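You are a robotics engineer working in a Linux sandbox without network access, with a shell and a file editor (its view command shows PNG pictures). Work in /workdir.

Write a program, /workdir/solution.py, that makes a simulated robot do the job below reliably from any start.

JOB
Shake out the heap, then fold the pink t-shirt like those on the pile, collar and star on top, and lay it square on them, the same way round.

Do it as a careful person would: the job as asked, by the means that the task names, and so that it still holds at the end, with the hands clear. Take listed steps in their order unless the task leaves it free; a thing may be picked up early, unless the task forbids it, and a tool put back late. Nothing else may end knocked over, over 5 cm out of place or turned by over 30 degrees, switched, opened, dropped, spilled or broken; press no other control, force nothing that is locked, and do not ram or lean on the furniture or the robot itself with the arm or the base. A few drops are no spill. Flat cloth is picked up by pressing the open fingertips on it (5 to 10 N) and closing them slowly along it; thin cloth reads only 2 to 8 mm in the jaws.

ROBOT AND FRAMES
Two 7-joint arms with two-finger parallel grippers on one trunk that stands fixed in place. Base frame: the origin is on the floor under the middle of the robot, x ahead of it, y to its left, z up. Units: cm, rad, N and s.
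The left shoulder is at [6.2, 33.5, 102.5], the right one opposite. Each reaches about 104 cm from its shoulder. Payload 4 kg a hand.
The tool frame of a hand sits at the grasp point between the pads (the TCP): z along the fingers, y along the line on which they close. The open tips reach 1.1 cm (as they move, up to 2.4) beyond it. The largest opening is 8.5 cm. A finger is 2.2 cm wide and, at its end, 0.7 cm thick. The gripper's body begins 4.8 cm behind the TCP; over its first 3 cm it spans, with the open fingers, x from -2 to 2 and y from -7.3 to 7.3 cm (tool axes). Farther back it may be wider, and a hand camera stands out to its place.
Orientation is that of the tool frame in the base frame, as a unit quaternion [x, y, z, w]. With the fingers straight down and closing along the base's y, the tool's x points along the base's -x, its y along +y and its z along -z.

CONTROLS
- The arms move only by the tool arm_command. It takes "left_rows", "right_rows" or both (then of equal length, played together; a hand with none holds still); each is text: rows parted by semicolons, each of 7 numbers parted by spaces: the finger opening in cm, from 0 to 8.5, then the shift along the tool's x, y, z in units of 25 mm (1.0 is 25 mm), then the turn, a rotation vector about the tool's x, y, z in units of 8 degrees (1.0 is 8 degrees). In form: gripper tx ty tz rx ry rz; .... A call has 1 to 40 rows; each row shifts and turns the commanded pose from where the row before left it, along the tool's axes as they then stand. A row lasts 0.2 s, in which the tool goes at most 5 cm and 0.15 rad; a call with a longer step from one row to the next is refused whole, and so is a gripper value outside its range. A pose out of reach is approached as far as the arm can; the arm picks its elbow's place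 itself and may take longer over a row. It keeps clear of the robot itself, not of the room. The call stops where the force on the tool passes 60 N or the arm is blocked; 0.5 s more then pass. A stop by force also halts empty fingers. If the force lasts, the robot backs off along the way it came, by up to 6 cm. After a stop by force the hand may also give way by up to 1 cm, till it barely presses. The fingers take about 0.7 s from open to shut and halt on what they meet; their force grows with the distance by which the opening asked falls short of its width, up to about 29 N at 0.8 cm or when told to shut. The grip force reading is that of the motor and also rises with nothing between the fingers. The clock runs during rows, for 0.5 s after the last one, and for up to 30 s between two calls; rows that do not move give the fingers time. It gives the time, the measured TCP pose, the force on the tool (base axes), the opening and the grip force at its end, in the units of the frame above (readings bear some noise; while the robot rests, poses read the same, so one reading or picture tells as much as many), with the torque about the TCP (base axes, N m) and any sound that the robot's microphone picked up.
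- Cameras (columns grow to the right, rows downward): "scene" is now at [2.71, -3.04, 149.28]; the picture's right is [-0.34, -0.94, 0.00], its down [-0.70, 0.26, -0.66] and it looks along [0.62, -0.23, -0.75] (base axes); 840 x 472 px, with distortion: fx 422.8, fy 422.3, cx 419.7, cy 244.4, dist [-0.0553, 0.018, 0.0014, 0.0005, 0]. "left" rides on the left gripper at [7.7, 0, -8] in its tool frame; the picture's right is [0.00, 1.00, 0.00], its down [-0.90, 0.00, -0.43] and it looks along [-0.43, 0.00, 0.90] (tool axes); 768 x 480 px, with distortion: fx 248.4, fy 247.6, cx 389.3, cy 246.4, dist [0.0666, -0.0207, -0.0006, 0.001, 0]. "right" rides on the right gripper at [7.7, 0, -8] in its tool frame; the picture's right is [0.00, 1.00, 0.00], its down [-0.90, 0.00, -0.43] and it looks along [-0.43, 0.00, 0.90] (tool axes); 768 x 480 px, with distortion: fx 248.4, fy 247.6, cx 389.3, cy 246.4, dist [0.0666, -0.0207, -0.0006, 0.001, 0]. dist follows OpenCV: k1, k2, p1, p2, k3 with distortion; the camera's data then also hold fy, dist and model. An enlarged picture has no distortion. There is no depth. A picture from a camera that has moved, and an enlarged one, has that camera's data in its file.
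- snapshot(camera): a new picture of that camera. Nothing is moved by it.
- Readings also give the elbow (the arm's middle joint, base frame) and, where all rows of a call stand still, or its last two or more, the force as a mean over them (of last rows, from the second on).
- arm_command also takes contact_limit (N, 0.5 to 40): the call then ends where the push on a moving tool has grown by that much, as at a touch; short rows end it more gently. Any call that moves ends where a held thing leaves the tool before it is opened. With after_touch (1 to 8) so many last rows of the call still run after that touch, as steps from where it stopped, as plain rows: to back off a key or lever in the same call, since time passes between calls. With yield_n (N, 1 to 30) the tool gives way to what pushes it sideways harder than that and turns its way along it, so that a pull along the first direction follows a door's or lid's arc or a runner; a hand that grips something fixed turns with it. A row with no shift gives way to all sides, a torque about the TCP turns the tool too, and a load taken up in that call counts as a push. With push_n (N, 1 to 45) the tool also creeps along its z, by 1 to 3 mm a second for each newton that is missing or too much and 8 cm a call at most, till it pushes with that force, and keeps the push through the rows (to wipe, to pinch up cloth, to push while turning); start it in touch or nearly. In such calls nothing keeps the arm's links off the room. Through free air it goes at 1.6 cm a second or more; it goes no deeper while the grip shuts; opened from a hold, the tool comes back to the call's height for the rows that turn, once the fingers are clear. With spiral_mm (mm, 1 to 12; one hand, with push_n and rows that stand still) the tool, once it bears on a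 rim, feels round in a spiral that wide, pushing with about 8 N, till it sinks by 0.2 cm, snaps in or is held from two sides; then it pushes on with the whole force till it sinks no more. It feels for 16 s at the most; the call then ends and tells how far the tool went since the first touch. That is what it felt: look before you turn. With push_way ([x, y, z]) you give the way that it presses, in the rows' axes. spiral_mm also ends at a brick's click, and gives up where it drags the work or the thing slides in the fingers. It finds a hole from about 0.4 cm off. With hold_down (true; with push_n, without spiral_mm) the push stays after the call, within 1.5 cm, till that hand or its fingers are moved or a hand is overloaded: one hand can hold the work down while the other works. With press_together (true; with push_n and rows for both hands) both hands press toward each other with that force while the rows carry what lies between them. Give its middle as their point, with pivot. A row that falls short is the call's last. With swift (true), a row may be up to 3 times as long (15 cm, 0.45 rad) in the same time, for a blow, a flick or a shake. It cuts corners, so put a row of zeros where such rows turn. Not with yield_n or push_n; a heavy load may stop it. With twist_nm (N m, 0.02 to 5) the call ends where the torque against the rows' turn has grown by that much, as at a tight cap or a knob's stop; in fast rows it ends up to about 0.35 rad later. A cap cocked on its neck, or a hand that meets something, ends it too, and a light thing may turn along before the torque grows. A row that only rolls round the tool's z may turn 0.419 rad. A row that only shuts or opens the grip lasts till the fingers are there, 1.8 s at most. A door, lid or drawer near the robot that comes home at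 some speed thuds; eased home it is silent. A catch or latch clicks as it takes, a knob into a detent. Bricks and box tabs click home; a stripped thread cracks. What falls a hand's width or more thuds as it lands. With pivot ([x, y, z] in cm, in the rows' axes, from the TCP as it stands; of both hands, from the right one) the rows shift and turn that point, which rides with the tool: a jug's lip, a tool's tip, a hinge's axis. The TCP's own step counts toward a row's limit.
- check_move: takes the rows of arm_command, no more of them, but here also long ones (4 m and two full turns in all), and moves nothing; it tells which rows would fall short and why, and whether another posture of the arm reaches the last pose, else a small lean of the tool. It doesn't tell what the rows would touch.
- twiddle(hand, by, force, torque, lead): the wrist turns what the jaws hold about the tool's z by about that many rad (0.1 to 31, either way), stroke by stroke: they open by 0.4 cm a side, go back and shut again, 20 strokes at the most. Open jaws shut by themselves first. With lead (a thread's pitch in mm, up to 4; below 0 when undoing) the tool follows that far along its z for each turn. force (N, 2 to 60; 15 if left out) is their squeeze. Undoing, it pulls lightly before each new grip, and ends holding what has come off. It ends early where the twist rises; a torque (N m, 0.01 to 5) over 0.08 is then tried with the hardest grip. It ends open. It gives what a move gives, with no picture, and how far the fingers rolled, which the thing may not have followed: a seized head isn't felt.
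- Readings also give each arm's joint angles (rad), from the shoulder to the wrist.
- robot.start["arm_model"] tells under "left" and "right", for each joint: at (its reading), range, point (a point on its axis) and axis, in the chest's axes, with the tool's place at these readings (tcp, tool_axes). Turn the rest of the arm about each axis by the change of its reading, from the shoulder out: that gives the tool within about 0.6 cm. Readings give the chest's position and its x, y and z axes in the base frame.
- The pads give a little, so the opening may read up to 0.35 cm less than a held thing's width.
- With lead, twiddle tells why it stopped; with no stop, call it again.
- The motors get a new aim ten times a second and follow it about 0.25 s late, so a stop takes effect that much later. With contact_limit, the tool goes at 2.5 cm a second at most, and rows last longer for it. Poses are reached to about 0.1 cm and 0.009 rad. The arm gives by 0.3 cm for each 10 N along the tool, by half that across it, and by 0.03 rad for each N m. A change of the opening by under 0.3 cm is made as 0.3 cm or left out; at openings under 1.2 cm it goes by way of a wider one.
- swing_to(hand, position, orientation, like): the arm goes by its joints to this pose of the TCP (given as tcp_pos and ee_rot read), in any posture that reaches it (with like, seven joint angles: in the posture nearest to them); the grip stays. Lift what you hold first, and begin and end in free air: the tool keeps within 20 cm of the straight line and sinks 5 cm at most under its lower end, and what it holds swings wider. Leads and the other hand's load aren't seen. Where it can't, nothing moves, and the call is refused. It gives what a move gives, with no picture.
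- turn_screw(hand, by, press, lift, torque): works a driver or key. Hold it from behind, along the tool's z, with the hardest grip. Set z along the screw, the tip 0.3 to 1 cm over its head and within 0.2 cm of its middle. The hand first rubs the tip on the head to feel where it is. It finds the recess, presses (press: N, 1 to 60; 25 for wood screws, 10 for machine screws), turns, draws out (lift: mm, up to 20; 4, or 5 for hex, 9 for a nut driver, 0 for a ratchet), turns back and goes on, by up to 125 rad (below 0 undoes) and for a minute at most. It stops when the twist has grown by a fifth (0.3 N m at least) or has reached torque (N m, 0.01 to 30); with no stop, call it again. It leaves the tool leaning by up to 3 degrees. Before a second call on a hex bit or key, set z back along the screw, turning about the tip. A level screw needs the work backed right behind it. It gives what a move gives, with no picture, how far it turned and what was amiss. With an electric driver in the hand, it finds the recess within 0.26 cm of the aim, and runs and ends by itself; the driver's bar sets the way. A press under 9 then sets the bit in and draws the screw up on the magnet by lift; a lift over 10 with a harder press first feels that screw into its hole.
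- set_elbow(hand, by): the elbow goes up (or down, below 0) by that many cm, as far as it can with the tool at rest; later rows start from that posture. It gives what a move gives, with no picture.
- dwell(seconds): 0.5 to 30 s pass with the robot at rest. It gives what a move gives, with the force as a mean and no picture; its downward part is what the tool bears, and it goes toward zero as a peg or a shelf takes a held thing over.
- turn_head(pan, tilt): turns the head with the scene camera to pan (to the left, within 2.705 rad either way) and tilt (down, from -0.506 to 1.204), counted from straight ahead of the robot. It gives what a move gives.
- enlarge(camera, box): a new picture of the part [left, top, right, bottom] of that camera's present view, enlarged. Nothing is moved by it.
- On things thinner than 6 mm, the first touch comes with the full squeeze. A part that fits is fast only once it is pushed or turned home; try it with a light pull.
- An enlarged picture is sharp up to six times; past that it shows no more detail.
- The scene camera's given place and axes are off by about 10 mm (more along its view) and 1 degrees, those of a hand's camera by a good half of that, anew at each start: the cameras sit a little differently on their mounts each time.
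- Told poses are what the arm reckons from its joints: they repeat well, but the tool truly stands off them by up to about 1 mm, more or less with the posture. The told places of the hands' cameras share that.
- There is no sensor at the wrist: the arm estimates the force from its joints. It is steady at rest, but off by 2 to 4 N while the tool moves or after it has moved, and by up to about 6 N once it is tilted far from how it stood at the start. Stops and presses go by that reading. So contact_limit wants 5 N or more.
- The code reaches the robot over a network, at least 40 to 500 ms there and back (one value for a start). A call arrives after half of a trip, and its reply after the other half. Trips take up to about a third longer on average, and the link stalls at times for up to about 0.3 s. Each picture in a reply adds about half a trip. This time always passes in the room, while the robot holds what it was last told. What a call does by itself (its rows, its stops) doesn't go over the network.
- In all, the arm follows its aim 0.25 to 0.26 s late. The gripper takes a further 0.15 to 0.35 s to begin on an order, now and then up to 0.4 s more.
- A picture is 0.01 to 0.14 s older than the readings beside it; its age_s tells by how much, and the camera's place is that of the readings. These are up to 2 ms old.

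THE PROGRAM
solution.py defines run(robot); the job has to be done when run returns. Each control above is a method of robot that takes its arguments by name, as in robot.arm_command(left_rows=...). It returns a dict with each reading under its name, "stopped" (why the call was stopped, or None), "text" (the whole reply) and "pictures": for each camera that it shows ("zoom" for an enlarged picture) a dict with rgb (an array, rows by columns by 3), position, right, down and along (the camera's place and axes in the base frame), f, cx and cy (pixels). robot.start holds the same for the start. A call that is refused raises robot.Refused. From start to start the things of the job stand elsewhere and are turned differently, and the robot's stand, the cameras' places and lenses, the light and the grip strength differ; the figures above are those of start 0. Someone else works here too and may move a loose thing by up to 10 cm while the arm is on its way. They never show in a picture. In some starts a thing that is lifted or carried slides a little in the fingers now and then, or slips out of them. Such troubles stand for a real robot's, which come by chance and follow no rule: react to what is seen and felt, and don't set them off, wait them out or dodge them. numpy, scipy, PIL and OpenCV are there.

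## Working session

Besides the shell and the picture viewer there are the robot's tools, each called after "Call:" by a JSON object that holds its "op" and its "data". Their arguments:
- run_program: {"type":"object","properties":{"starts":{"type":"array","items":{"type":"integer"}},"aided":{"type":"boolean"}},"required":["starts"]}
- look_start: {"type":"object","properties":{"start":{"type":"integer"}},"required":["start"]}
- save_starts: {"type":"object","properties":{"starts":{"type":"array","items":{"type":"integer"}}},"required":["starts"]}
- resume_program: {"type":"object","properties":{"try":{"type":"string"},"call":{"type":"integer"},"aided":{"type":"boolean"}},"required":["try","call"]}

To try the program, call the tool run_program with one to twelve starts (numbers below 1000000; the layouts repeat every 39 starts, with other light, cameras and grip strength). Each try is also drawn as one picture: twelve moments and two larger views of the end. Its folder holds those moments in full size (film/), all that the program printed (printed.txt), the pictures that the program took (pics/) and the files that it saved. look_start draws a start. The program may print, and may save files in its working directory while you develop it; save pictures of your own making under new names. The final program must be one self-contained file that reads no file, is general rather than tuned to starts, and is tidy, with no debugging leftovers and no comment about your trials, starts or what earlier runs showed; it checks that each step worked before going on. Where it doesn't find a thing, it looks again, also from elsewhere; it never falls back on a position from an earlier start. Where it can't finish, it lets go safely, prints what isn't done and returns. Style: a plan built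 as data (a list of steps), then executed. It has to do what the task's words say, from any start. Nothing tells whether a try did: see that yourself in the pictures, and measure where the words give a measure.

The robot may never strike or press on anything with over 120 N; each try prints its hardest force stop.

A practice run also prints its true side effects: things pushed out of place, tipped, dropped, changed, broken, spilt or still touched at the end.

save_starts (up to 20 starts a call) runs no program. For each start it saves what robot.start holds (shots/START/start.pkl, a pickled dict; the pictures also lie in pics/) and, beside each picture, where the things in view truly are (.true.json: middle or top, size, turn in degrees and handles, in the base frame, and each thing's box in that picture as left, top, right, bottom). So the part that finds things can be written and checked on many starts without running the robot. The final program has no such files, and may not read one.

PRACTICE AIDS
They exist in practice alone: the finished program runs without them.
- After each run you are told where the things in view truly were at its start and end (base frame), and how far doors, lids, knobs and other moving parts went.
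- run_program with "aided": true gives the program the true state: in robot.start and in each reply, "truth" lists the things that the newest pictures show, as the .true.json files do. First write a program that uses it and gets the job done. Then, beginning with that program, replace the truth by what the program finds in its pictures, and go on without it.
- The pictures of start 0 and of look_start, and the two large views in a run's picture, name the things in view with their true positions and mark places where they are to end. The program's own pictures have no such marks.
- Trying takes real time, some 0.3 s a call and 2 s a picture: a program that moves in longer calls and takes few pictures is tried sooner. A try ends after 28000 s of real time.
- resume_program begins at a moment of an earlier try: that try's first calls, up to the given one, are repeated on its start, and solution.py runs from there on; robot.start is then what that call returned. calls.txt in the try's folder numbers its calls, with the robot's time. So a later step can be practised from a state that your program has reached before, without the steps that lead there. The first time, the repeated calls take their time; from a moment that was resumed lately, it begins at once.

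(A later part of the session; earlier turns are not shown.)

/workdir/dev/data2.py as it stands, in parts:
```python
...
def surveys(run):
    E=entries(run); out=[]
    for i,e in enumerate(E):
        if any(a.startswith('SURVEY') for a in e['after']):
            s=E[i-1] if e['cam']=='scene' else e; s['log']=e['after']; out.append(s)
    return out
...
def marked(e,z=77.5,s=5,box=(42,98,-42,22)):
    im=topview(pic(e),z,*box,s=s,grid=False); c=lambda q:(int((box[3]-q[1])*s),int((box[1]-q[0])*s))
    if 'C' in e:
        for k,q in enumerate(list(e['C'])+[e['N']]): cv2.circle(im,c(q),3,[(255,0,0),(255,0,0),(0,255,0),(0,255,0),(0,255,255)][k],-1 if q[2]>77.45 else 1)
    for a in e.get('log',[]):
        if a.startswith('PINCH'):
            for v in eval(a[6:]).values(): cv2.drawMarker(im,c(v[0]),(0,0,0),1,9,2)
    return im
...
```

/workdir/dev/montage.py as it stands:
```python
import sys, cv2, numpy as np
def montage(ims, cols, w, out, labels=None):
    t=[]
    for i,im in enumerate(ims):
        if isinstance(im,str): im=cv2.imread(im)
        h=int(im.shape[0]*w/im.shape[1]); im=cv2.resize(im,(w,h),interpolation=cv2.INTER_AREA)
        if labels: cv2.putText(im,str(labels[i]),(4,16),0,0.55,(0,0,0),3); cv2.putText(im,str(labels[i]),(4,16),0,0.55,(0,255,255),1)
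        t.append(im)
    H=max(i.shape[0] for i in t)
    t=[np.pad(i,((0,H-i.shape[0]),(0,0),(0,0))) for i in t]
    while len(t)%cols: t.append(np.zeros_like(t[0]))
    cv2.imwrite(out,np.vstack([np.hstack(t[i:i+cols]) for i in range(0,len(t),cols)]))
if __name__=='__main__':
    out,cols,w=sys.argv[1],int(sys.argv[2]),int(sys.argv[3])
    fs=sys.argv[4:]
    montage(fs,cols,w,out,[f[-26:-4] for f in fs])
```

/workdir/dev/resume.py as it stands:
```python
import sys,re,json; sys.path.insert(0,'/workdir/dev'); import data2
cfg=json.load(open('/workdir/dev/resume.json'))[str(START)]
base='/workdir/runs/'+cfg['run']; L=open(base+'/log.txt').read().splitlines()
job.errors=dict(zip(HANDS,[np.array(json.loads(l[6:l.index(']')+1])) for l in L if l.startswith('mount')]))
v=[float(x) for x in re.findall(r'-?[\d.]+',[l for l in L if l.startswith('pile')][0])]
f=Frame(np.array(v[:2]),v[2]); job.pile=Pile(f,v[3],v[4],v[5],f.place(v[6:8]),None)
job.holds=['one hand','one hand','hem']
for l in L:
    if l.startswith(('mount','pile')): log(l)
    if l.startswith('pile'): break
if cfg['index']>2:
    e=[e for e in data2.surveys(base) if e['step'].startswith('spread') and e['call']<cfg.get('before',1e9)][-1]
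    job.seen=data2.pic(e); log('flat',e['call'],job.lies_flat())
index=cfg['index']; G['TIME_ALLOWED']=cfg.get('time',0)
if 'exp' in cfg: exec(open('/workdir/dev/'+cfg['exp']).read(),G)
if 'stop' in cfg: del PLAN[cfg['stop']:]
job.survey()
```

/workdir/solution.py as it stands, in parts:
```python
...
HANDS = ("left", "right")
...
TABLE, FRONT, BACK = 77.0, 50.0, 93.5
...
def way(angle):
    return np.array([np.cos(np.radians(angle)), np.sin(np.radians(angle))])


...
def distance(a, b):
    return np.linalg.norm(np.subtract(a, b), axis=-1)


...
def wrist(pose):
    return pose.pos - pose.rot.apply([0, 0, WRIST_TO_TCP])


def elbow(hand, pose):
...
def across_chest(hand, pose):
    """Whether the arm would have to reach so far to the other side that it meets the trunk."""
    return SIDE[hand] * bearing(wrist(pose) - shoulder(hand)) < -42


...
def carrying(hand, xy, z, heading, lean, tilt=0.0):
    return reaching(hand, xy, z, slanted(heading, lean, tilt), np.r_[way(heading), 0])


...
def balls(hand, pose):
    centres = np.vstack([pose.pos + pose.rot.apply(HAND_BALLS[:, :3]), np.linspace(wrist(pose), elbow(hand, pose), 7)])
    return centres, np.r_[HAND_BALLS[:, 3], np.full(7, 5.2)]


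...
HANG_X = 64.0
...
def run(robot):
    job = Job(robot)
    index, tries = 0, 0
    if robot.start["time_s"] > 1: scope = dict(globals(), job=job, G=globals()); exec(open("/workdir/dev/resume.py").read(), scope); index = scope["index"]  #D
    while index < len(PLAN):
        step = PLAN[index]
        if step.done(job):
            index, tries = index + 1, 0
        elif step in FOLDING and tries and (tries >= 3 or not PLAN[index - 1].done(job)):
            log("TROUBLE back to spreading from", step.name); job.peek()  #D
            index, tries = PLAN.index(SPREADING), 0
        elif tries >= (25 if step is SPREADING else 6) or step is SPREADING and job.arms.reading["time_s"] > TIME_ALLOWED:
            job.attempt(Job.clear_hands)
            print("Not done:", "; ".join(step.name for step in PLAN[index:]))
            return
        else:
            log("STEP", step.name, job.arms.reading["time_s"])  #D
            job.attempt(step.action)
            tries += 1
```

View /workdir/view/miss.png

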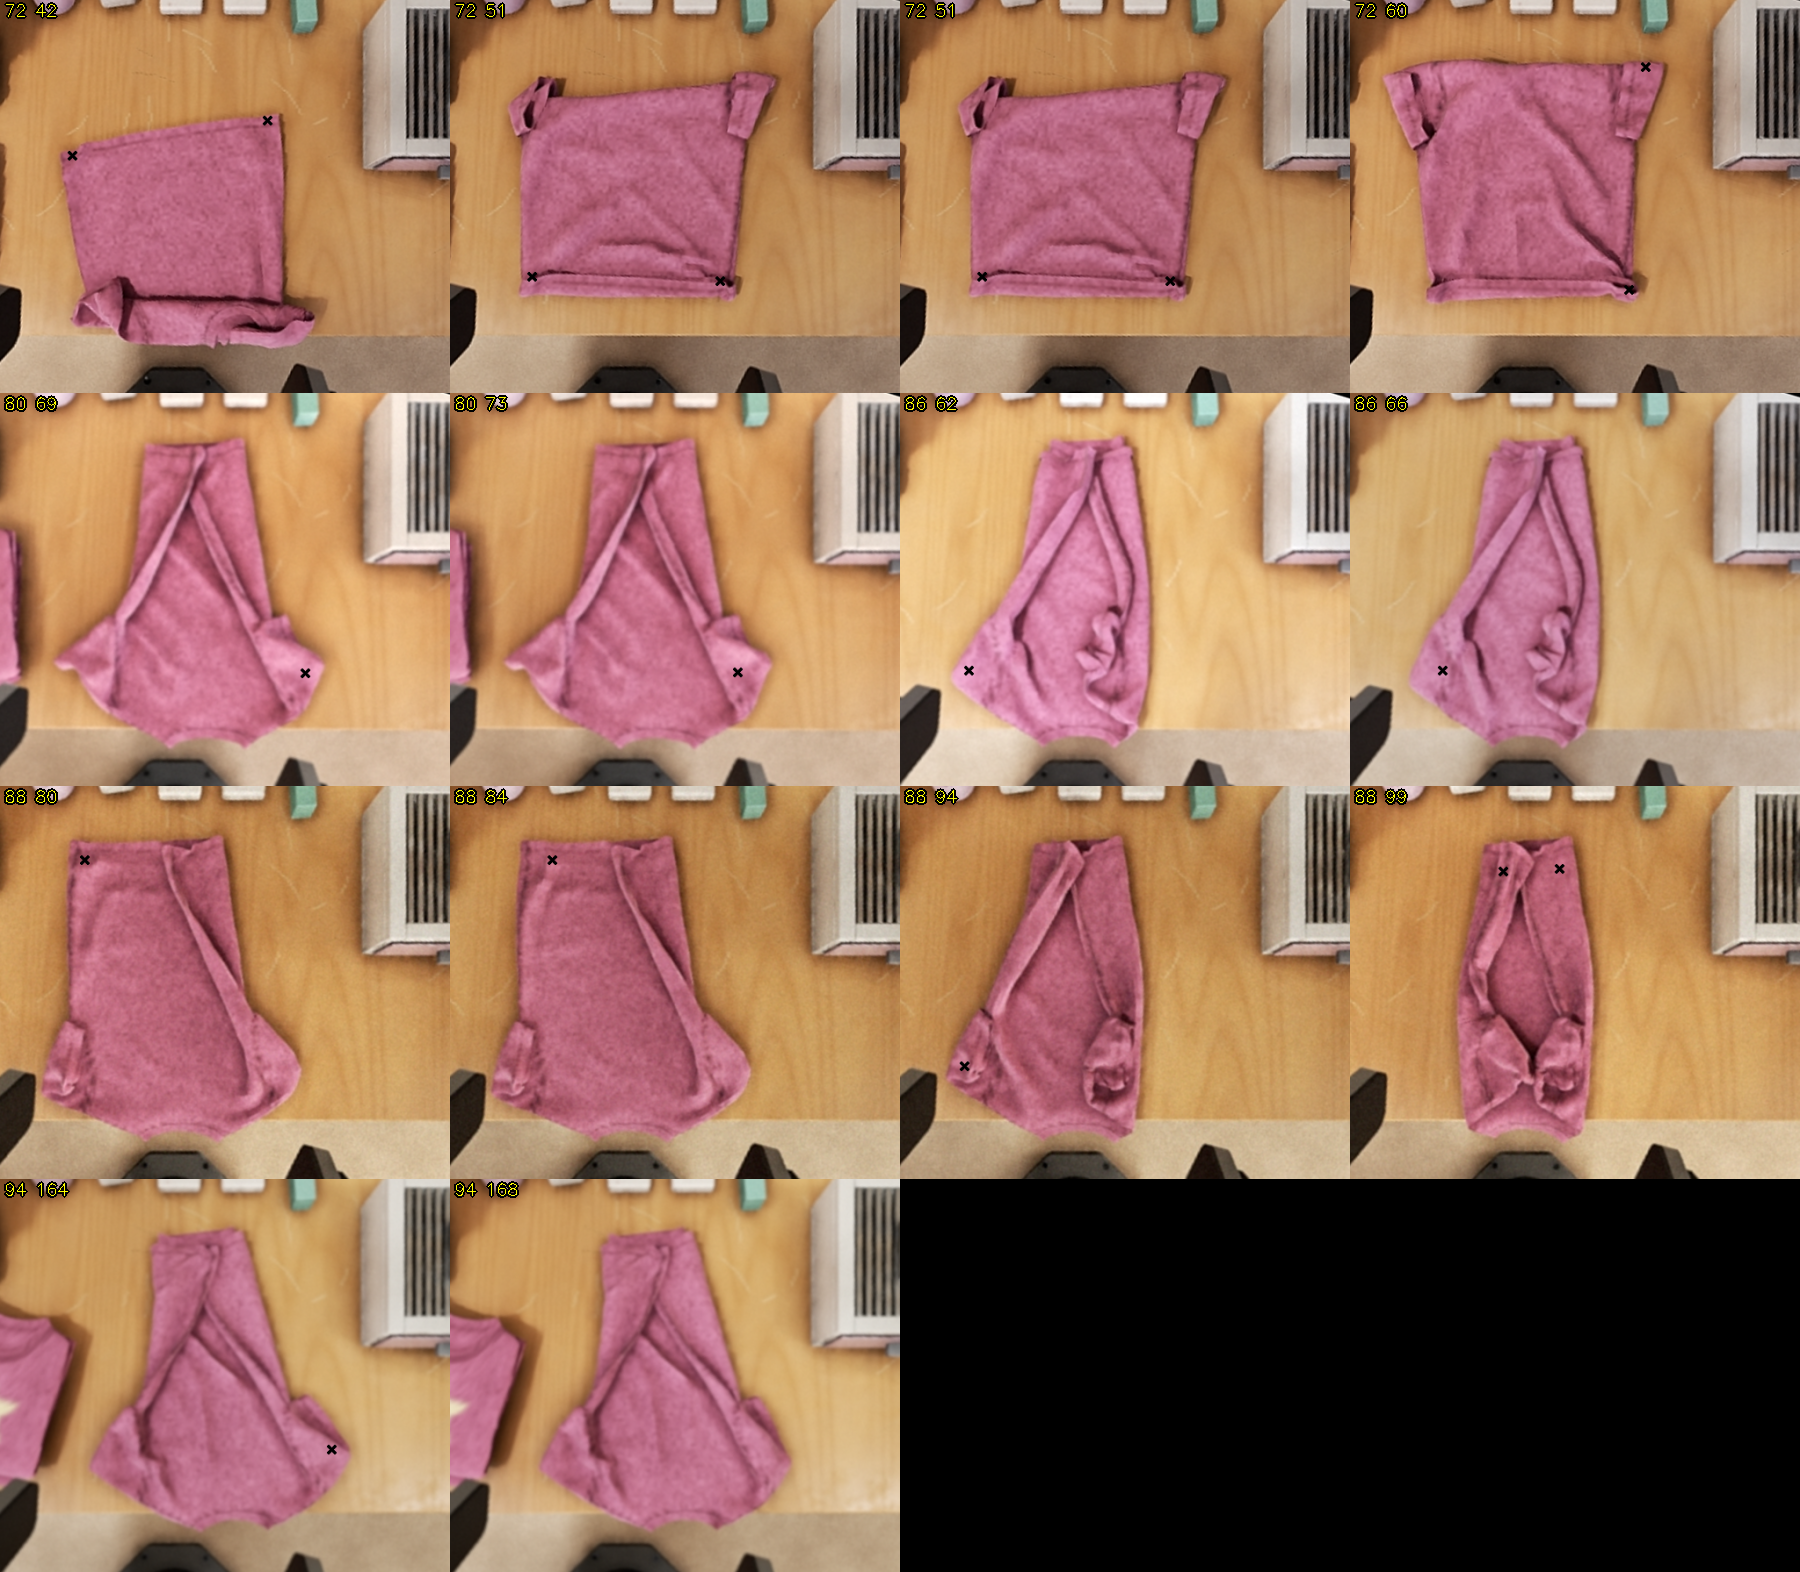

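```bash
cd /workdir; sed -n '/STEP spread it face down 96.3/,/STEP spread it face down 1[4-9]/p' runs/023_start72/log.txt | cut -c1-330; grep -n "" runs/023_start72/calls.txt | sed -n '46,60p' | cut -c1-250
```

```text
STEP spread it face down 96.3
SHOWS 1 [(0.48, 9), (0.48, 9), (0.97, -90)]
hem 0 0.14
SHOWS 3 [(1.97, 60), (2.15, -24), (2.2, -143)]
HEM False [(0.0, 'hem')]
PINCH {'left': ([75.8, 11.7], [0.17, -0.01, -0.98], -3), 'right': ([80.8, -16.0], [0.33, 0.08, -0.94], 13)}
#43 t=100.5 n=14 real=32  l:[75.53, 11.63, 79.79] g0.53 F[0.4, -1.6, 3.7] q[1.054, -0.204] r:[80.09, -16.34, 79.68] g0.35 F[-0.4, 3.1, 4.0] q[0.937, 0.461]
#44 t=102.7 n=7 real=35  l:[62.99, 7.25, 125.74] g0.48 F[0.5, -0.1, -0.3] q[1.569, -0.136] r:[62.98, -14.66, 125.57] g0.24 F[-0.8, 1.6, 1.5] q[1.59, 0.222]
#45 t=105.1 n=5 real=29  l:[63.0, 11.46, 125.68] g0.53 F[0.8, -3.8, 0.7] q[1.604, -0.059] r:[63.0, -18.89, 125.56] g0.24 F[-0.2, 4.5, 2.1] q[1.625, 0.295]
SPAN 28.99
#46 t=107.7 n=6 real=24  l:[63.02, 11.19, 125.79] g0.48 F[-1.6, -1.7, 0.3] q[1.604, -0.07] r:[63.05, -18.53, 125.53] g0.24 F[-2.2, 3.8, -0.4] q[1.625, 0.284]
  P 47 snapshot scene
HANG 41.25 True
#48 t=110.2 n=29 real=27  l:[53.76, -23.06, 118.88] g0.48 F[4.0, 0.2, 0.5] q[1.208, -1.379] r:[82.55, -26.86, 116.2] g0.24 F[-4.9, 1.5, 1.0] q[1.293, 1.047]
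   MISSED 37.92 {'left': [57.6, -3.9, 116.4], 'right': [49.7, -45.1, 111.3]} ['left hand out of reach, approached as far as the arm can: row 7 (row 7: the arm would meet the other arm; short by 3.6 cm and 0.017 rad)']
   TWIST 0.96
TROUBLE an arm stopped on its way, or the cloth slipped
  P 49 enlarge scene
#50 t=117.2 n=30 real=69  l:[57.56, -3.9, 116.4] g8.51 F[0.2, 2.1, 0.0] q[1.34, -0.244] r:[49.61, -44.95, 111.51] g8.47 F[-2.1, 2.2, -0.1] q[1.321, 1.086]
  P 51 snapshot left
SURVEY 952.94 [55.5, -24.0] [87.75, 13.5]
FLAT? 0.21 neck 15.0 off [-36.38, 0.29] 179.26 long 45.5 top 13.35 sleeves -17.2 20.26 narrowest 30.4
STEP spread it face down 117.2
SHOWS 1 [(0.21, 179), (0.85, -94), (0.93, 90)]
hem 0 0.15
SHOWS 3 [(2.11, -144), (2.11, -144), (2.31, 29)]
HEM False [(0.5, 'hem')]
PINCH {'left': ([58.6, 10.3], [0.17, -0.03, -0.98], -9), 'right': ([58.0, -16.4], [0.16, 0.05, -0.98], 18)}
#52 t=121.6 n=14 real=44  l:[58.37, 9.93, 79.83] g0.68 F[0.2, -1.6, 6.3] q[0.656, 0.091] r:[57.53, -16.29, 79.75] g0.73 F[-1.9, 2.9, 7.3] q[0.78, 0.745]
#53 t=123.9 n=7 real=38  l:[63.06, 7.23, 125.5] g0.59 F[0.6, 0.1, -0.9] q[1.585, -0.042] r:[63.14, -14.35, 125.59] g0.64 F[-1.4, 1.5, 2.1] q[1.614, 0.225]
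#54 t=126.2 n=5 real=28 stopped in row 5 (left hand): the force on the tool changed by as much l:[63.1, 10.29, 125.54] g0.64 F[1.0, -2.4, 1.3] q[1.599, 0.017] r:[63.15, -17.33, 125.63] g0.68 F[-1.4, 3.4, -0.3] q[1.656, 0.274]
SPAN 26.03
#55 t=128.7 n=6 real=26  l:[62.98, 9.72, 125.54] g0.59 F[-0.5, -2.0, 0.6] q[1.559, -0.016] r:[62.96, -17.1, 125.63] g0.68 F[-1.0, 4.0, 1.4] q[1.576, 0.272]
  P 56 snapshot scene
HANG 34.5 True
#57 t=131.2 n=29 real=30  l:[53.94, -24.07, 117.21] g0.59 F[2.7, -0.3, 0.2] q[1.203, -1.328] r:[79.74, -26.93, 116.45] g0.64 F[-3.2, 1.9, 1.3] q[1.449, 0.955]
   MISSED 35.51 {'left': [57.6, -3.9, 116.4], 'right': [49.7, -45.1, 111.3]} ['left hand out of reach, approached as far as the arm can: row 7 (row 7: the arm would meet the other arm; short by 1.9 cm and 0.017 rad)']
   TWIST 0.96
TROUBLE an arm stopped on its way, or the cloth slipped
  P 58 enlarge scene
#59 t=138.3 n=31 real=64  l:[57.5, -3.8, 116.37] g8.51 F[0.6, 1.3, -0.8] q[1.354, -0.195] r:[49.53, -45.02, 111.31] g8.51 F[-1.6, 0.1, 1.0] q[1.304, 1.093]
  P 60 snapshot left
SURVEY 1078.38 [55.0, -22.25] [89.5, 17.0]
FLAT? 0.58 neck 1.65 off [-36.53, 0.05] -166.01 long 36.12 top 0.13 sleeves -14.19 26.11 narrowest 0.0
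STEP spread it face down 138.3
SHOWS 1 [(0.58, -178), (0.58, -178), (0.58, -178)]
hem 0 0.14
SHOWS 3 [(1.83, 162), (1.83, 162), (2.13, -153)]
PAIR True [(-3.0, 'hem'), (-1.2, 'corners')]
PINCH {'left': ([56.7, -17.7], [-0.09, -0.33, -0.94], 75), 'right': ([88.4, -20.1], [0.46, 0.2, -0.87], 24)}
#61 t=143.2 n=15 real=26  l:[56.99, -16.88, 79.87] g0.44 F[2.1, -2.4, 3.8] q[1.253, -1.538] r:[87.41, -20.65, 79.98] g0.48 F[-1.9, 3.3, 6.9] q[0.894, 0.843]
#62 t=146.2 n=9 real=46  l:[63.0, 10.5, 125.63] g0.44 F[0.2, -0.3, 0.3] q[1.616, -0.141] r:[63.16, -17.75, 125.41] g0.4 F[-3.1, 0.6, 0.6] q[1.66, 0.293]
#63 t=149.0 n=15 real=38 stopped in row 6 (right hand): the force on the tool changed by as muc l:[62.98, 10.65, 125.57] g0.44 F[-0.3, -1.6, 0.8] q[1.609, -0.133] r:[63.1, -22.02, 125.45] g0.48 F[-0.8, 4.0, 0.2] q[1.649, 0.372]
SPAN 31.13
#64 t=151.9 n=6 real=50  l:[63.04, 11.83, 125.65] g0.44 F[-0.9, -0.4, 0.5] q[1.607, -0.122] r:[63.08, -19.95, 125.64] g0.44 F[-0.8, 3.1, 1.6] q[1.653, 0.332]
  P 65 snapshot scene
HANG 38.5 True
#66 t=158.3 n=27 real=108  l:[57.6, -3.71, 116.38] g8.47 F[1.4, 0.3, -0.5] q[1.351, -0.457] r:[49.57, -45.24, 111.54] g8.51 F[-0.8, 1.6, 1.2] q[1.325, 1.11]
  P 67 snapshot left
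SURVEY 1320.25 [51.0, -25.0] [94.0, 19.5]
FLAT? 1.18 neck 0.35 off [-25.81, 20.97] 97.31 long 42.02 top 0.02 sleeves -24.19 19.86 narrowest 28.1
STEP spread it face down 158.3
46:46 107.7 s arm_command
47:47 107.8 s snapshot
48:48 110.2 s arm_command
49:49 110.3 s enlarge
50:50 117.2 s arm_command
51:51 117.3 s snapshot
52:52 121.6 s arm_command
53:53 123.9 s arm_command
54:54 126.2 s arm_command
55:55 128.7 s arm_command
56:56 128.8 s snapshot
57:57 131.2 s arm_command
58:58 131.3 s enlarge
59:59 138.3 s arm_command
60:60 138.4 s snapshot
```

```bash
cd /workdir; grep -H "MISSED\|TWIST" runs/02[34]_start*/log.txt | awk '{ if ($3>1.5 || $2=="TWIST") print }' | cut -c1-300 | head -30; echo; for f in runs/017_start*/log.txt runs/02[34]_start*/log.txt; do echo "$(echo $f | cut -c6-16) $(grep '^FLAT' $f | tail -1 | cut -c6-)"; done
```

```text
runs/023_start72/log.txt:   MISSED 37.92 {'left': [57.6, -3.9, 116.4], 'right': [49.7, -45.1, 111.3]} ['left hand out of reach, approached as far as the arm can: row 7 (row 7: the arm would meet the other arm; short by 3.6 cm and 0.017 rad)']
runs/023_start72/log.txt:   TWIST 0.96
runs/023_start72/log.txt:   MISSED 35.51 {'left': [57.6, -3.9, 116.4], 'right': [49.7, -45.1, 111.3]} ['left hand out of reach, approached as far as the arm can: row 7 (row 7: the arm would meet the other arm; short by 1.9 cm and 0.017 rad)']
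runs/023_start72/log.txt:   TWIST 0.96

017_start59  0.56 neck 0.57 off [-1.25, 0.13] 0.78 long 43.51 top 0.47 sleeves -18.68 19.56 narrowest 31.6
017_start60  0.61 neck 0.42 off [-1.28, -0.14] 1.04 long 43.44 top 0.42 sleeves -21.35 21.71 narrowest 31.1
017_start61  0.55 neck 0.34 off [-1.1, -0.6] -2.3 long 43.37 top 0.19 sleeves -19.55 20.5 narrowest 31.1
017_start62  0.5 neck 0.32 off [-0.98, 0.54] 0.62 long 43.73 top 0.2 sleeves -23.2 21.83 narrowest 31.3
017_start63  0.4 neck 1.09 off [-2.42, 0.3] 0.42 long 41.96 top 0.6 sleeves -19.29 19.28 narrowest 31.1
017_start64  0.44 neck 0.42 off [-1.76, -0.27] -0.45 long 43.44 top 0.03 sleeves -22.86 23.42 narrowest 31.1
017_start65  0.34 neck 0.23 off [-1.39, 0.12] 0.76 long 42.77 top 0.13 sleeves -19.72 19.58 narrowest 31.2
017_start66  0.52 neck 0.6 off [-2.01, -0.32] 1.44 long 43.05 top 0.46 sleeves -21.2 19.61 narrowest 31.6
017_start67  0.47 neck 0.62 off [-1.7, 0.03] -0.65 long 42.81 top 0.61 sleeves -22.5 18.51 narrowest 31.3
017_start68  0.53 neck 0.71 off [-1.45, -0.03] -0.51 long 43.18 top 0.48 sleeves -18.5 19.53 narrowest 31.6
017_start69  0.54 neck 0.71 off [-0.82, -0.3] -1.21 long 43.42 top 0.43 sleeves -20.82 22.48 narrowest 29.4
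017_start70  0.55 neck 0.3 off [-1.43, -0.35] 1.97 long 43.48 top -0.0 sleeves -20.98 21.75 narrowest 31.4
023_start71  0.42 neck 0.39 off [-1.15, 0.08] -1.32 long 43.83 top 0.23 sleeves -23.21 19.01 narrowest 31.4
023_start72  0.4 neck 0.57 off [-1.37, -1.71] -2.81 long 43.29 top 0.63 sleeves -22.7 19.13 narrowest 31.1
023_start73  0.48 neck 0.61 off [-2.04, -1.28] -1.25 long 42.76 top 0.69 sleeves -17.89 18.06 narrowest 31.3
023_start74  0.68 neck 0.79 off [-0.78, -1.12] -1.35 long 43.32 top 0.47 sleeves -19.73 19.36 narrowest 31.6
023_start75  0.54 neck 0.67 off [-1.58, -0.67] -1.09 long 43.25 top 0.7 sleeves -19.75 23.09 narrowest 30.9
023_start76  0.45 neck 0.31 off [-1.69, 0.29] 0.08 long 43.38 top 0.37 sleeves -22.0 19.0 narrowest 29.4
023_start77  0.44 neck 0.51 off [-1.3, -0.51] 0.31 long 43.08 top -0.32 sleeves -20.39 21.38 narrowest 31.2
023_start78  0.83 neck 0.64 off [-1.6, -0.94] 1.46 long 43.64 top 0.64 sleeves -19.17 19.35 narrowest 29.4
023_start79  0.42 neck 0.53 off [-1.87, -0.13] -1.92 long 42.86 top 0.59 sleeves -20.92 17.93 narrowest 30.4
023_start80  0.69 neck 0.43 off [-1.42, -0.05] 0.63 long 43.7 top 0.13 sleeves -20.05 20.99 narrowest 31.6
023_start81  0.28 neck 0.51 off [-0.84, 0.1] 0.06 long 43.49 top 0.38 sleeves -20.3 19.45 narrowest 30.3
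023_start82  0.42 neck 0.44 off [-0.38, 0.83] -0.24 long 43.01 top -0.08 sleeves -23.79 20.45 narrowest 31.1
024_start83  0.53 neck 0.26 off [-1.08, -1.12] -2.21 long 43.29 top -0.07 sleeves -20.18 17.6 narrowest 30.9
024_start84  0.48 neck 0.45 off [-0.75, 0.38] -0.98 long 43.37 top 0.14 sleeves -20.24 21.12 narrowest 31.4
024_start85  0.52 neck 0.29 off [-1.82, -0.68] -0.16 long 43.73 top 0.33 sleeves -22.0 21.0 narrowest 31.6
024_start86  0.5 neck 0.33 off [-1.32, -1.62] -1.41 long 43.77 top -0.01 sleeves -20.49 20.22 narrowest 31.1
024_start87  0.79 neck 0.5 off [-1.32, 0.92] 0.48 long 43.69 top 0.51 sleeves -19.13 20.85 narrowest 31.9
024_start88  0.46 neck 0.52 off [-2.25, -0.33] 0.57 long 42.71 top 0.2 sleeves -18.35 19.69 narrowest 31.3
024_start89  0.55 neck 0.73 off [-1.25, 0.57] -1.41 long 43.78 top 0.09 sleeves -23.79 20.98 narrowest 31.7
024_start90  0.72 neck 0.48 off [-1.63, -0.41] -1.01 long 43.65 top 0.1 sleeves -21.45 21.07 narrowest 31.9
024_start91  0.36 neck 1.02 off [-1.15, -0.18] 0.18 long 42.76 top -0.66 sleeves -18.42 21.56 narrowest 29.7
024_start92  0.51 neck 0.63 off [-1.66, 0.83] 1.19 long 43.07 top 0.41 sleeves -24.42 19.15 narrowest 31.6
024_start93  0.4 neck 0.85 off [-1.35, -0.6] -1.12 long 42.76 top -0.21 sleeves -18.64 21.49 narrowest 30.6
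024_start94  0.33 neck 0.47 off [-0.8, 1.46] -3.66 long 42.1 top 0.15 sleeves -22.67 20.75 narrowest 30.2
```

```bash
cd /workdir; cat > /tmp/c1.py <<'E'
import sys; sys.path.insert(0,'/workdir'); sys.path.insert(0,'/workdir/dev')
from solution import *
def at(y,height,turned=1.0,span=29,rh=25,rt=0,lt=-35,ly=-99):
    line = way(90 + 90 * turned) * span / 2
    centre = np.array([HANG_X + turned * (FRONT + 5 + span / 2 - HANG_X), y])
    lean = np.interp(height, (10, 40), (0, 25))
    l=centre+line; l[1]=max(l[1],ly)
    return {"left": carrying("left", l, TABLE + height, -15 + 45 * turned, lean, np.interp(y, (-26, 8), (lt, -15)) * turned),
            "right": carrying("right", centre - line, TABLE + height, 15 + rh * turned, 25, rt)}
for name,k in (('now',{}),('rt15',dict(rt=15)),('rt25',dict(rt=25)),('lt-45',dict(lt=-45)),('ly-23',dict(ly=-23)),('rh45',dict(rh=45))):
    out=[]
    for y,h in ((-20,44.5),(-23,40),(-26,36.5),(-26,30),(-26,22),(-16,15),(-6,9),(8,2.5)):
        P=at(y,h,**k); B=[balls(h_,P[h_]) for h_ in HANDS]
        D=distance(B[0][0][:,None],B[1][0])-B[0][1][:,None]-B[1][1]; i=np.unravel_index(D.argmin(),D.shape)
        out.append(f"{D.min():.1f}{i[0],i[1]}".replace('np.int64','').replace('(','[').replace(')',']').replace('[[','[').replace(']]',']').replace('], [',','))
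    P=at(-26,36.5,**k)
    print(name,*out,'\n   wrists',wrist(P['left']).round(),wrist(P['right']).round(),'elbows',elbow('left',P['left']).round(),elbow('right',P['right']).round(), across_chest('left',P['left']))
E
python /tmp/c1.py; grep -h -A9 "^HEM" runs/02[34]_start*/log.txt runs/017*/log.txt | grep -A1 "HANG.*True" | cut -c1-200 | head -50; grep "^pile\|SWING" runs/023_start72/log.txt | head -3;  grep "SWING right" runs/02[34]*/log.txt | cut -c1-100
```

```text
now 6.5[9,16] 5.6[9,17] 6.3[9,17] 8.1[10,18] 10.8[10,18] 13.9[10,17] 13.4[7,9] 10.6[7,9] 
   wrists [ 37. -16. 140.] [ 65. -35. 140.] elbows [ 20.  11. 135.] [ 34. -34. 134.] True
rt15 9.3[5,16] 8.7[9,17] 8.5[9,18] 10.7[9,18] 13.1[10,18] 16.6[7,4] 15.1[7,4] 13.3[7,4] 
   wrists [ 37. -16. 140.] [ 66. -40. 139.] elbows [ 20.  11. 135.] [ 36. -37. 132.] True
rt25 10.7[5,16] 10.4[9,18] 10.1[9,18] 12.0[9,18] 14.3[9,18] 17.1[7,4] 15.6[7,4] 14.0[7,4] 
   wrists [ 37. -16. 140.] [ 66. -44. 137.] elbows [ 20.  11. 135.] [ 36. -38. 132.] True
lt-45 8.0[8,16] 8.3[9,17] 9.3[9,17] 11.5[9,18] 14.4[9,18] 16.6[9,17] 14.2[7,9] 10.6[7,9] 
   wrists [ 36. -11. 137.] [ 65. -35. 140.] elbows [ 18.  15. 138.] [ 34. -34. 134.] True
ly-23 6.5[9,16] 5.6[9,17] 9.0[9,17] 10.9[10,18] 13.5[10,18] 13.9[10,17] 13.4[7,9] 10.6[7,9] 
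   wrists [ 37. -13. 140.] [ 65. -35. 140.] elbows [ 20.  13. 137.] [ 34. -34. 134.] True
rh45 8.3[9,17] 7.4[9,17] 7.8[9,17] 9.6[10,18] 12.1[10,18] 15.8[10,17] 14.3[7,4] 12.4[7,9] 
   wrists [ 37. -16. 140.] [ 65. -38. 139.] elbows [ 20.  11. 135.] [ 34. -36. 134.] True
HANG 41.25 True
#48 t=110.2 n=29 real=27  l:[53.76, -23.06, 118.88] g0.48 F[4.0, 0.2, 0.5] q[1.208, -1.379] r:[82.55, -26.86, 116.2] g0.24 F[-4.9, 1.5, 1.0] q[1.293, 1.047]
--
HANG 34.5 True
#57 t=131.2 n=29 real=30  l:[53.94, -24.07, 117.21] g0.59 F[2.7, -0.3, 0.2] q[1.203, -1.328] r:[79.74, -26.93, 116.45] g0.64 F[-3.2, 1.9, 1.3] q[1.449, 0.955]
--
HANG 46.5 True
#41 t=103.0 n=29 real=62  l:[57.76, -3.62, 116.46] g8.53 F[-0.5, -1.4, -0.8] q[1.335, -0.344] r:[49.74, -45.33, 111.39] g8.49 F[-1.9, 0.0, -0.5] q[1.253, 0.99]
--
HANG 42.5 True
#41 t=116.2 n=29 real=64  l:[57.85, -3.69, 116.39] g8.51 F[-1.2, 1.0, -1.3] q[1.344, -0.363] r:[49.7, -45.37, 111.53] g8.51 F[-1.3, 0.4, -0.5] q[1.258, 0.979]
--
HANG 35.25 True
#62 t=173.7 n=29 real=75  l:[57.68, -3.71, 116.26] g8.52 F[-1.2, -2.0, -2.0] q[1.353, -0.367] r:[49.4, -45.44, 111.77] g8.52 F[0.0, 0.2, 0.5] q[1.227, 0.855]
--
HANG 44.75 True
#41 t=115.1 n=29 real=83  l:[57.62, -3.65, 116.38] g8.53 F[-0.9, 1.0, 0.6] q[1.337, -0.361] r:[49.63, -45.14, 111.31] g8.53 F[0.4, -0.6, -0.4] q[1.241, 0.944]
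--
HANG 43.75 True
#41 t=109.4 n=28 real=68  l:[57.71, -3.62, 116.34] g8.53 F[1.0, 0.4, 0.8] q[1.342, -0.353] r:[49.53, -45.31, 111.56] g8.53 F[0.7, 0.8, 0.7] q[1.251, 0.965]
--
HANG 44.0 True
--
--
HANG 42.0 True
--
SWING right [-0.147, 0.361, -0.056, 1.271, 0.021, 1.51, 0.876] [51.97, -38.0, 108.98]
SWING left [0.283, 0.4, 0.017, 1.21, -0.007, 1.532, 0.517] [52.03, 20.02, 109.03]
pile [66.78, 32.55] -3.33 22.0 18.4 80.65 star [-2.42, 0.13] 37.69
runs/023_start71/log.txt:SWING right [-0.127, 0.365, -0.026, 1.265, 0.009, 1.515, 0.887] [52.0, -37.
runs/023_start72/log.txt:SWING right [-0.147, 0.361, -0.056, 1.271, 0.021, 1.51, 0.876] [51.97, -38.
runs/023_start73/log.txt:SWING right [-0.127, 0.365, -0.03, 1.264, 0.014, 1.515, 0.881] [52.02, -38.
runs/023_start74/log.txt:SWING right [-0.129, 0.363, -0.03, 1.265, 0.012, 1.513, 0.885] [51.99, -38.
runs/023_start75/log.txt:SWING right [-0.136, 0.361, -0.037, 1.269, 0.01, 1.51, 0.885] [52.0, -37.98
runs/023_start76/log.txt:SWING right [-0.148, 0.367, -0.061, 1.264, 0.026, 1.517, 0.869] [51.97, -37
runs/023_start77/log.txt:SWING right [-0.141, 0.363, -0.047, 1.267, 0.016, 1.511, 0.881] [52.01, -38
runs/023_start78/log.txt:SWING right [-0.131, 0.361, -0.031, 1.269, 0.01, 1.51, 0.885] [52.0, -37.98
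runs/023_start79/log.txt:SWING right [-0.173, 0.368, -0.096, 1.26, 0.033, 1.517, 0.867] [52.02, -37.
runs/023_start80/log.txt:SWING right [-0.155, 0.363, -0.065, 1.269, 0.019, 1.508, 0.88] [52.06, -37.
runs/023_start81/log.txt:SWING right [-0.131, 0.361, -0.033, 1.269, 0.014, 1.511, 0.88] [51.95, -37.
runs/023_start82/log.txt:SWING right [-0.15, 0.361, -0.059, 1.269, 0.021, 1.51, 0.876] [51.98, -37.9
runs/024_start83/log.txt:SWING right [-0.147, 0.363, -0.054, 1.265, 0.019, 1.513, 0.881] [51.97, -37
runs/024_start84/log.txt:SWING right [-0.171, 0.365, -0.093, 1.265, 0.033, 1.511, 0.864] [51.97, -37
runs/024_start85/log.txt:SWING right [-0.134, 0.36, -0.033, 1.274, 0.01, 1.506, 0.885] [51.97, -38.0
runs/024_start86/log.txt:SWING right [-0.127, 0.36, -0.026, 1.272, 0.01, 1.506, 0.887] [51.98, -38.0
runs/024_start87/log.txt:SWING right [-0.133, 0.365, -0.031, 1.264, 0.009, 1.515, 0.888] [52.02, -38
runs/024_start88/log.txt:SWING right [-0.173, 0.367, -0.099, 1.262, 0.04, 1.515, 0.859] [52.02, -37.
runs/024_start89/log.txt:SWING right [-0.164, 0.368, -0.08, 1.26, 0.028, 1.518, 0.871] [52.04, -37.9
runs/024_start90/log.txt:SWING right [-0.131, 0.365, -0.028, 1.264, 0.009, 1.515, 0.885] [51.99, -38
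runs/024_start91/log.txt:SWING right [-0.155, 0.363, -0.072, 1.269, 0.03, 1.51, 0.871] [52.02, -38.0
runs/024_start92/log.txt:SWING right [-0.152, 0.367, -0.066, 1.262, 0.024, 1.517, 0.874] [52.0, -37.
runs/024_start93/log.txt:SWING right [-0.15, 0.365, -0.063, 1.265, 0.023, 1.513, 0.874] [51.99, -37.
runs/024_start94/log.txt:SWING right [-0.169, 0.363, -0.091, 1.269, 0.035, 1.51, 0.867] [51.98, -38.
```

```bash
cd /workdir; cat > dev/v_flat.py <<'E'
import sys,cv2,glob,re,numpy as np
sys.path.insert(0,'/workdir/dev'); import data2
from montage import montage
ims=[];lab=[]
for run in sorted(sum((glob.glob('/workdir/runs/'+a+'*') for a in sys.argv[1:]),[])):
    for e in data2.surveys(run):
        F=[a for a in e['log'] if a.startswith('FLAT')]
        if not F: continue
        v=[float(x) for x in re.findall(r'-?\d[\d.]*',F[0])]
        ok=any(a.startswith('STEP turn the right') for a in e['log'])
        if v[0]<1.1 and v[5]>41 and abs(v[4])<15 and (not ok or v[-1]<30.3):
            print(run[-2:],e['call'],ok,F[0]); ims.append(data2.marked(e,s=6)); lab.append(f"{run[-2:]} {e['call']} {'OK' if ok else ''} n{v[1]} w{v[-1]}")
montage(ims,5,360,'/workdir/view/flat.png',lab)
E
python dev/v_flat.py 017 023 024
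```

```text
61 62 False FLAT? 0.42 neck 0.86 off [-2.74, -0.09] -2.11 long 42.24 top 0.92 sleeves -16.71 17.38 narrowest 30.7
61 70 False FLAT? 0.47 neck 0.26 off [-1.31, 0.49] -0.84 long 42.74 top 0.18 sleeves -16.97 20.55 narrowest 29.8
61 78 False FLAT? 0.48 neck 0.63 off [-1.93, -1.89] -2.98 long 43.24 top 0.42 sleeves -16.73 20.08 narrowest 31.1
62 78 False FLAT? 0.55 neck 1.45 off [-2.66, 0.15] -5.18 long 42.28 top 0.27 sleeves -23.97 17.36 narrowest 31.2
64 54 False FLAT? 0.38 neck 0.63 off [-2.32, 3.96] 5.92 long 42.47 top 0.05 sleeves -17.5 15.89 narrowest 31.2
65 82 False FLAT? 0.34 neck 1.46 off [-3.05, -0.63] 4.01 long 41.64 top 0.68 sleeves -19.42 22.27 narrowest 22.7
69 54 True FLAT? 0.54 neck 0.71 off [-0.82, -0.3] -1.21 long 43.42 top 0.43 sleeves -20.82 22.48 narrowest 29.4
70 62 False FLAT? 0.26 neck 0.43 off [-2.97, -1.64] -1.34 long 41.86 top 0.95 sleeves -16.57 17.73 narrowest 30.8
71 63 False FLAT? 0.52 neck 0.97 off [-2.66, 0.82] -1.03 long 42.66 top 0.48 sleeves -20.77 17.44 narrowest 31.6
75 49 False FLAT? 0.4 neck 0.28 off [0.68, -0.38] 2.63 long 41.16 top 0.24 sleeves -19.5 20.55 narrowest 24.6
76 56 True FLAT? 0.45 neck 0.31 off [-1.69, 0.29] 0.08 long 43.38 top 0.37 sleeves -22.0 19.0 narrowest 29.4
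77 56 False FLAT? 0.54 neck 1.4 off [-2.29, 0.1] 2.55 long 41.86 top 0.31 sleeves -18.99 21.46 narrowest 27.0
77 63 False FLAT? 0.7 neck 1.27 off [-1.49, 0.15] 0.21 long 42.88 top 0.26 sleeves -21.88 24.33 narrowest 31.4
77 70 False FLAT? 0.4 neck 1.32 off [-2.57, 2.6] 8.09 long 41.97 top -0.33 sleeves -20.48 23.24 narrowest 31.6
78 49 True FLAT? 0.83 neck 0.64 off [-1.6, -0.94] 1.46 long 43.64 top 0.64 sleeves -19.17 19.35 narrowest 29.4
80 56 False FLAT? 0.42 neck 1.5 off [-2.63, 3.76] 6.28 long 42.26 top 0.58 sleeves -18.83 22.12 narrowest 31.2
83 63 False FLAT? 0.38 neck 0.38 off [-1.67, -0.88] -2.09 long 43.19 top 0.43 sleeves -17.69 17.47 narrowest 31.4
84 63 False FLAT? 0.36 neck 1.25 off [-1.94, 0.38] 4.03 long 42.54 top 0.73 sleeves -20.29 22.6 narrowest 31.2
85 91 False FLAT? 0.55 neck 0.53 off [-1.91, -4.61] -4.09 long 42.97 top 0.69 sleeves -19.25 21.11 narrowest 31.1
89 56 False FLAT? 0.69 neck 0.93 off [-1.34, 0.83] -0.64 long 43.04 top 0.85 sleeves -22.72 16.97 narrowest 32.1
90 49 False FLAT? 0.64 neck 0.67 off [-1.56, 5.53] 5.83 long 43.36 top 0.08 sleeves -20.88 17.3 narrowest 31.8
91 63 True FLAT? 0.36 neck 1.02 off [-1.15, -0.18] 0.18 long 42.76 top -0.66 sleeves -18.42 21.56 narrowest 29.7
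93 56 False FLAT? 0.57 neck 1.4 off [-1.91, 0.59] 1.9 long 41.83 top 0.08 sleeves -18.19 21.43 narrowest 31.1
94 63 False FLAT? 0.39 neck 1.44 off [-1.59, 0.48] -2.01 long 41.86 top -0.68 sleeves -23.17 22.11 narrowest 30.7
94 77 False FLAT? 0.33 neck 1.35 off [-1.11, 1.57] 3.78 long 42.69 top -0.92 sleeves -19.29 22.5 narrowest 31.0
94 204 True FLAT? 0.33 neck 0.47 off [-0.8, 1.46] -3.66 long 42.1 top 0.15 sleeves -22.67 20.75 narrowest 30.2
```

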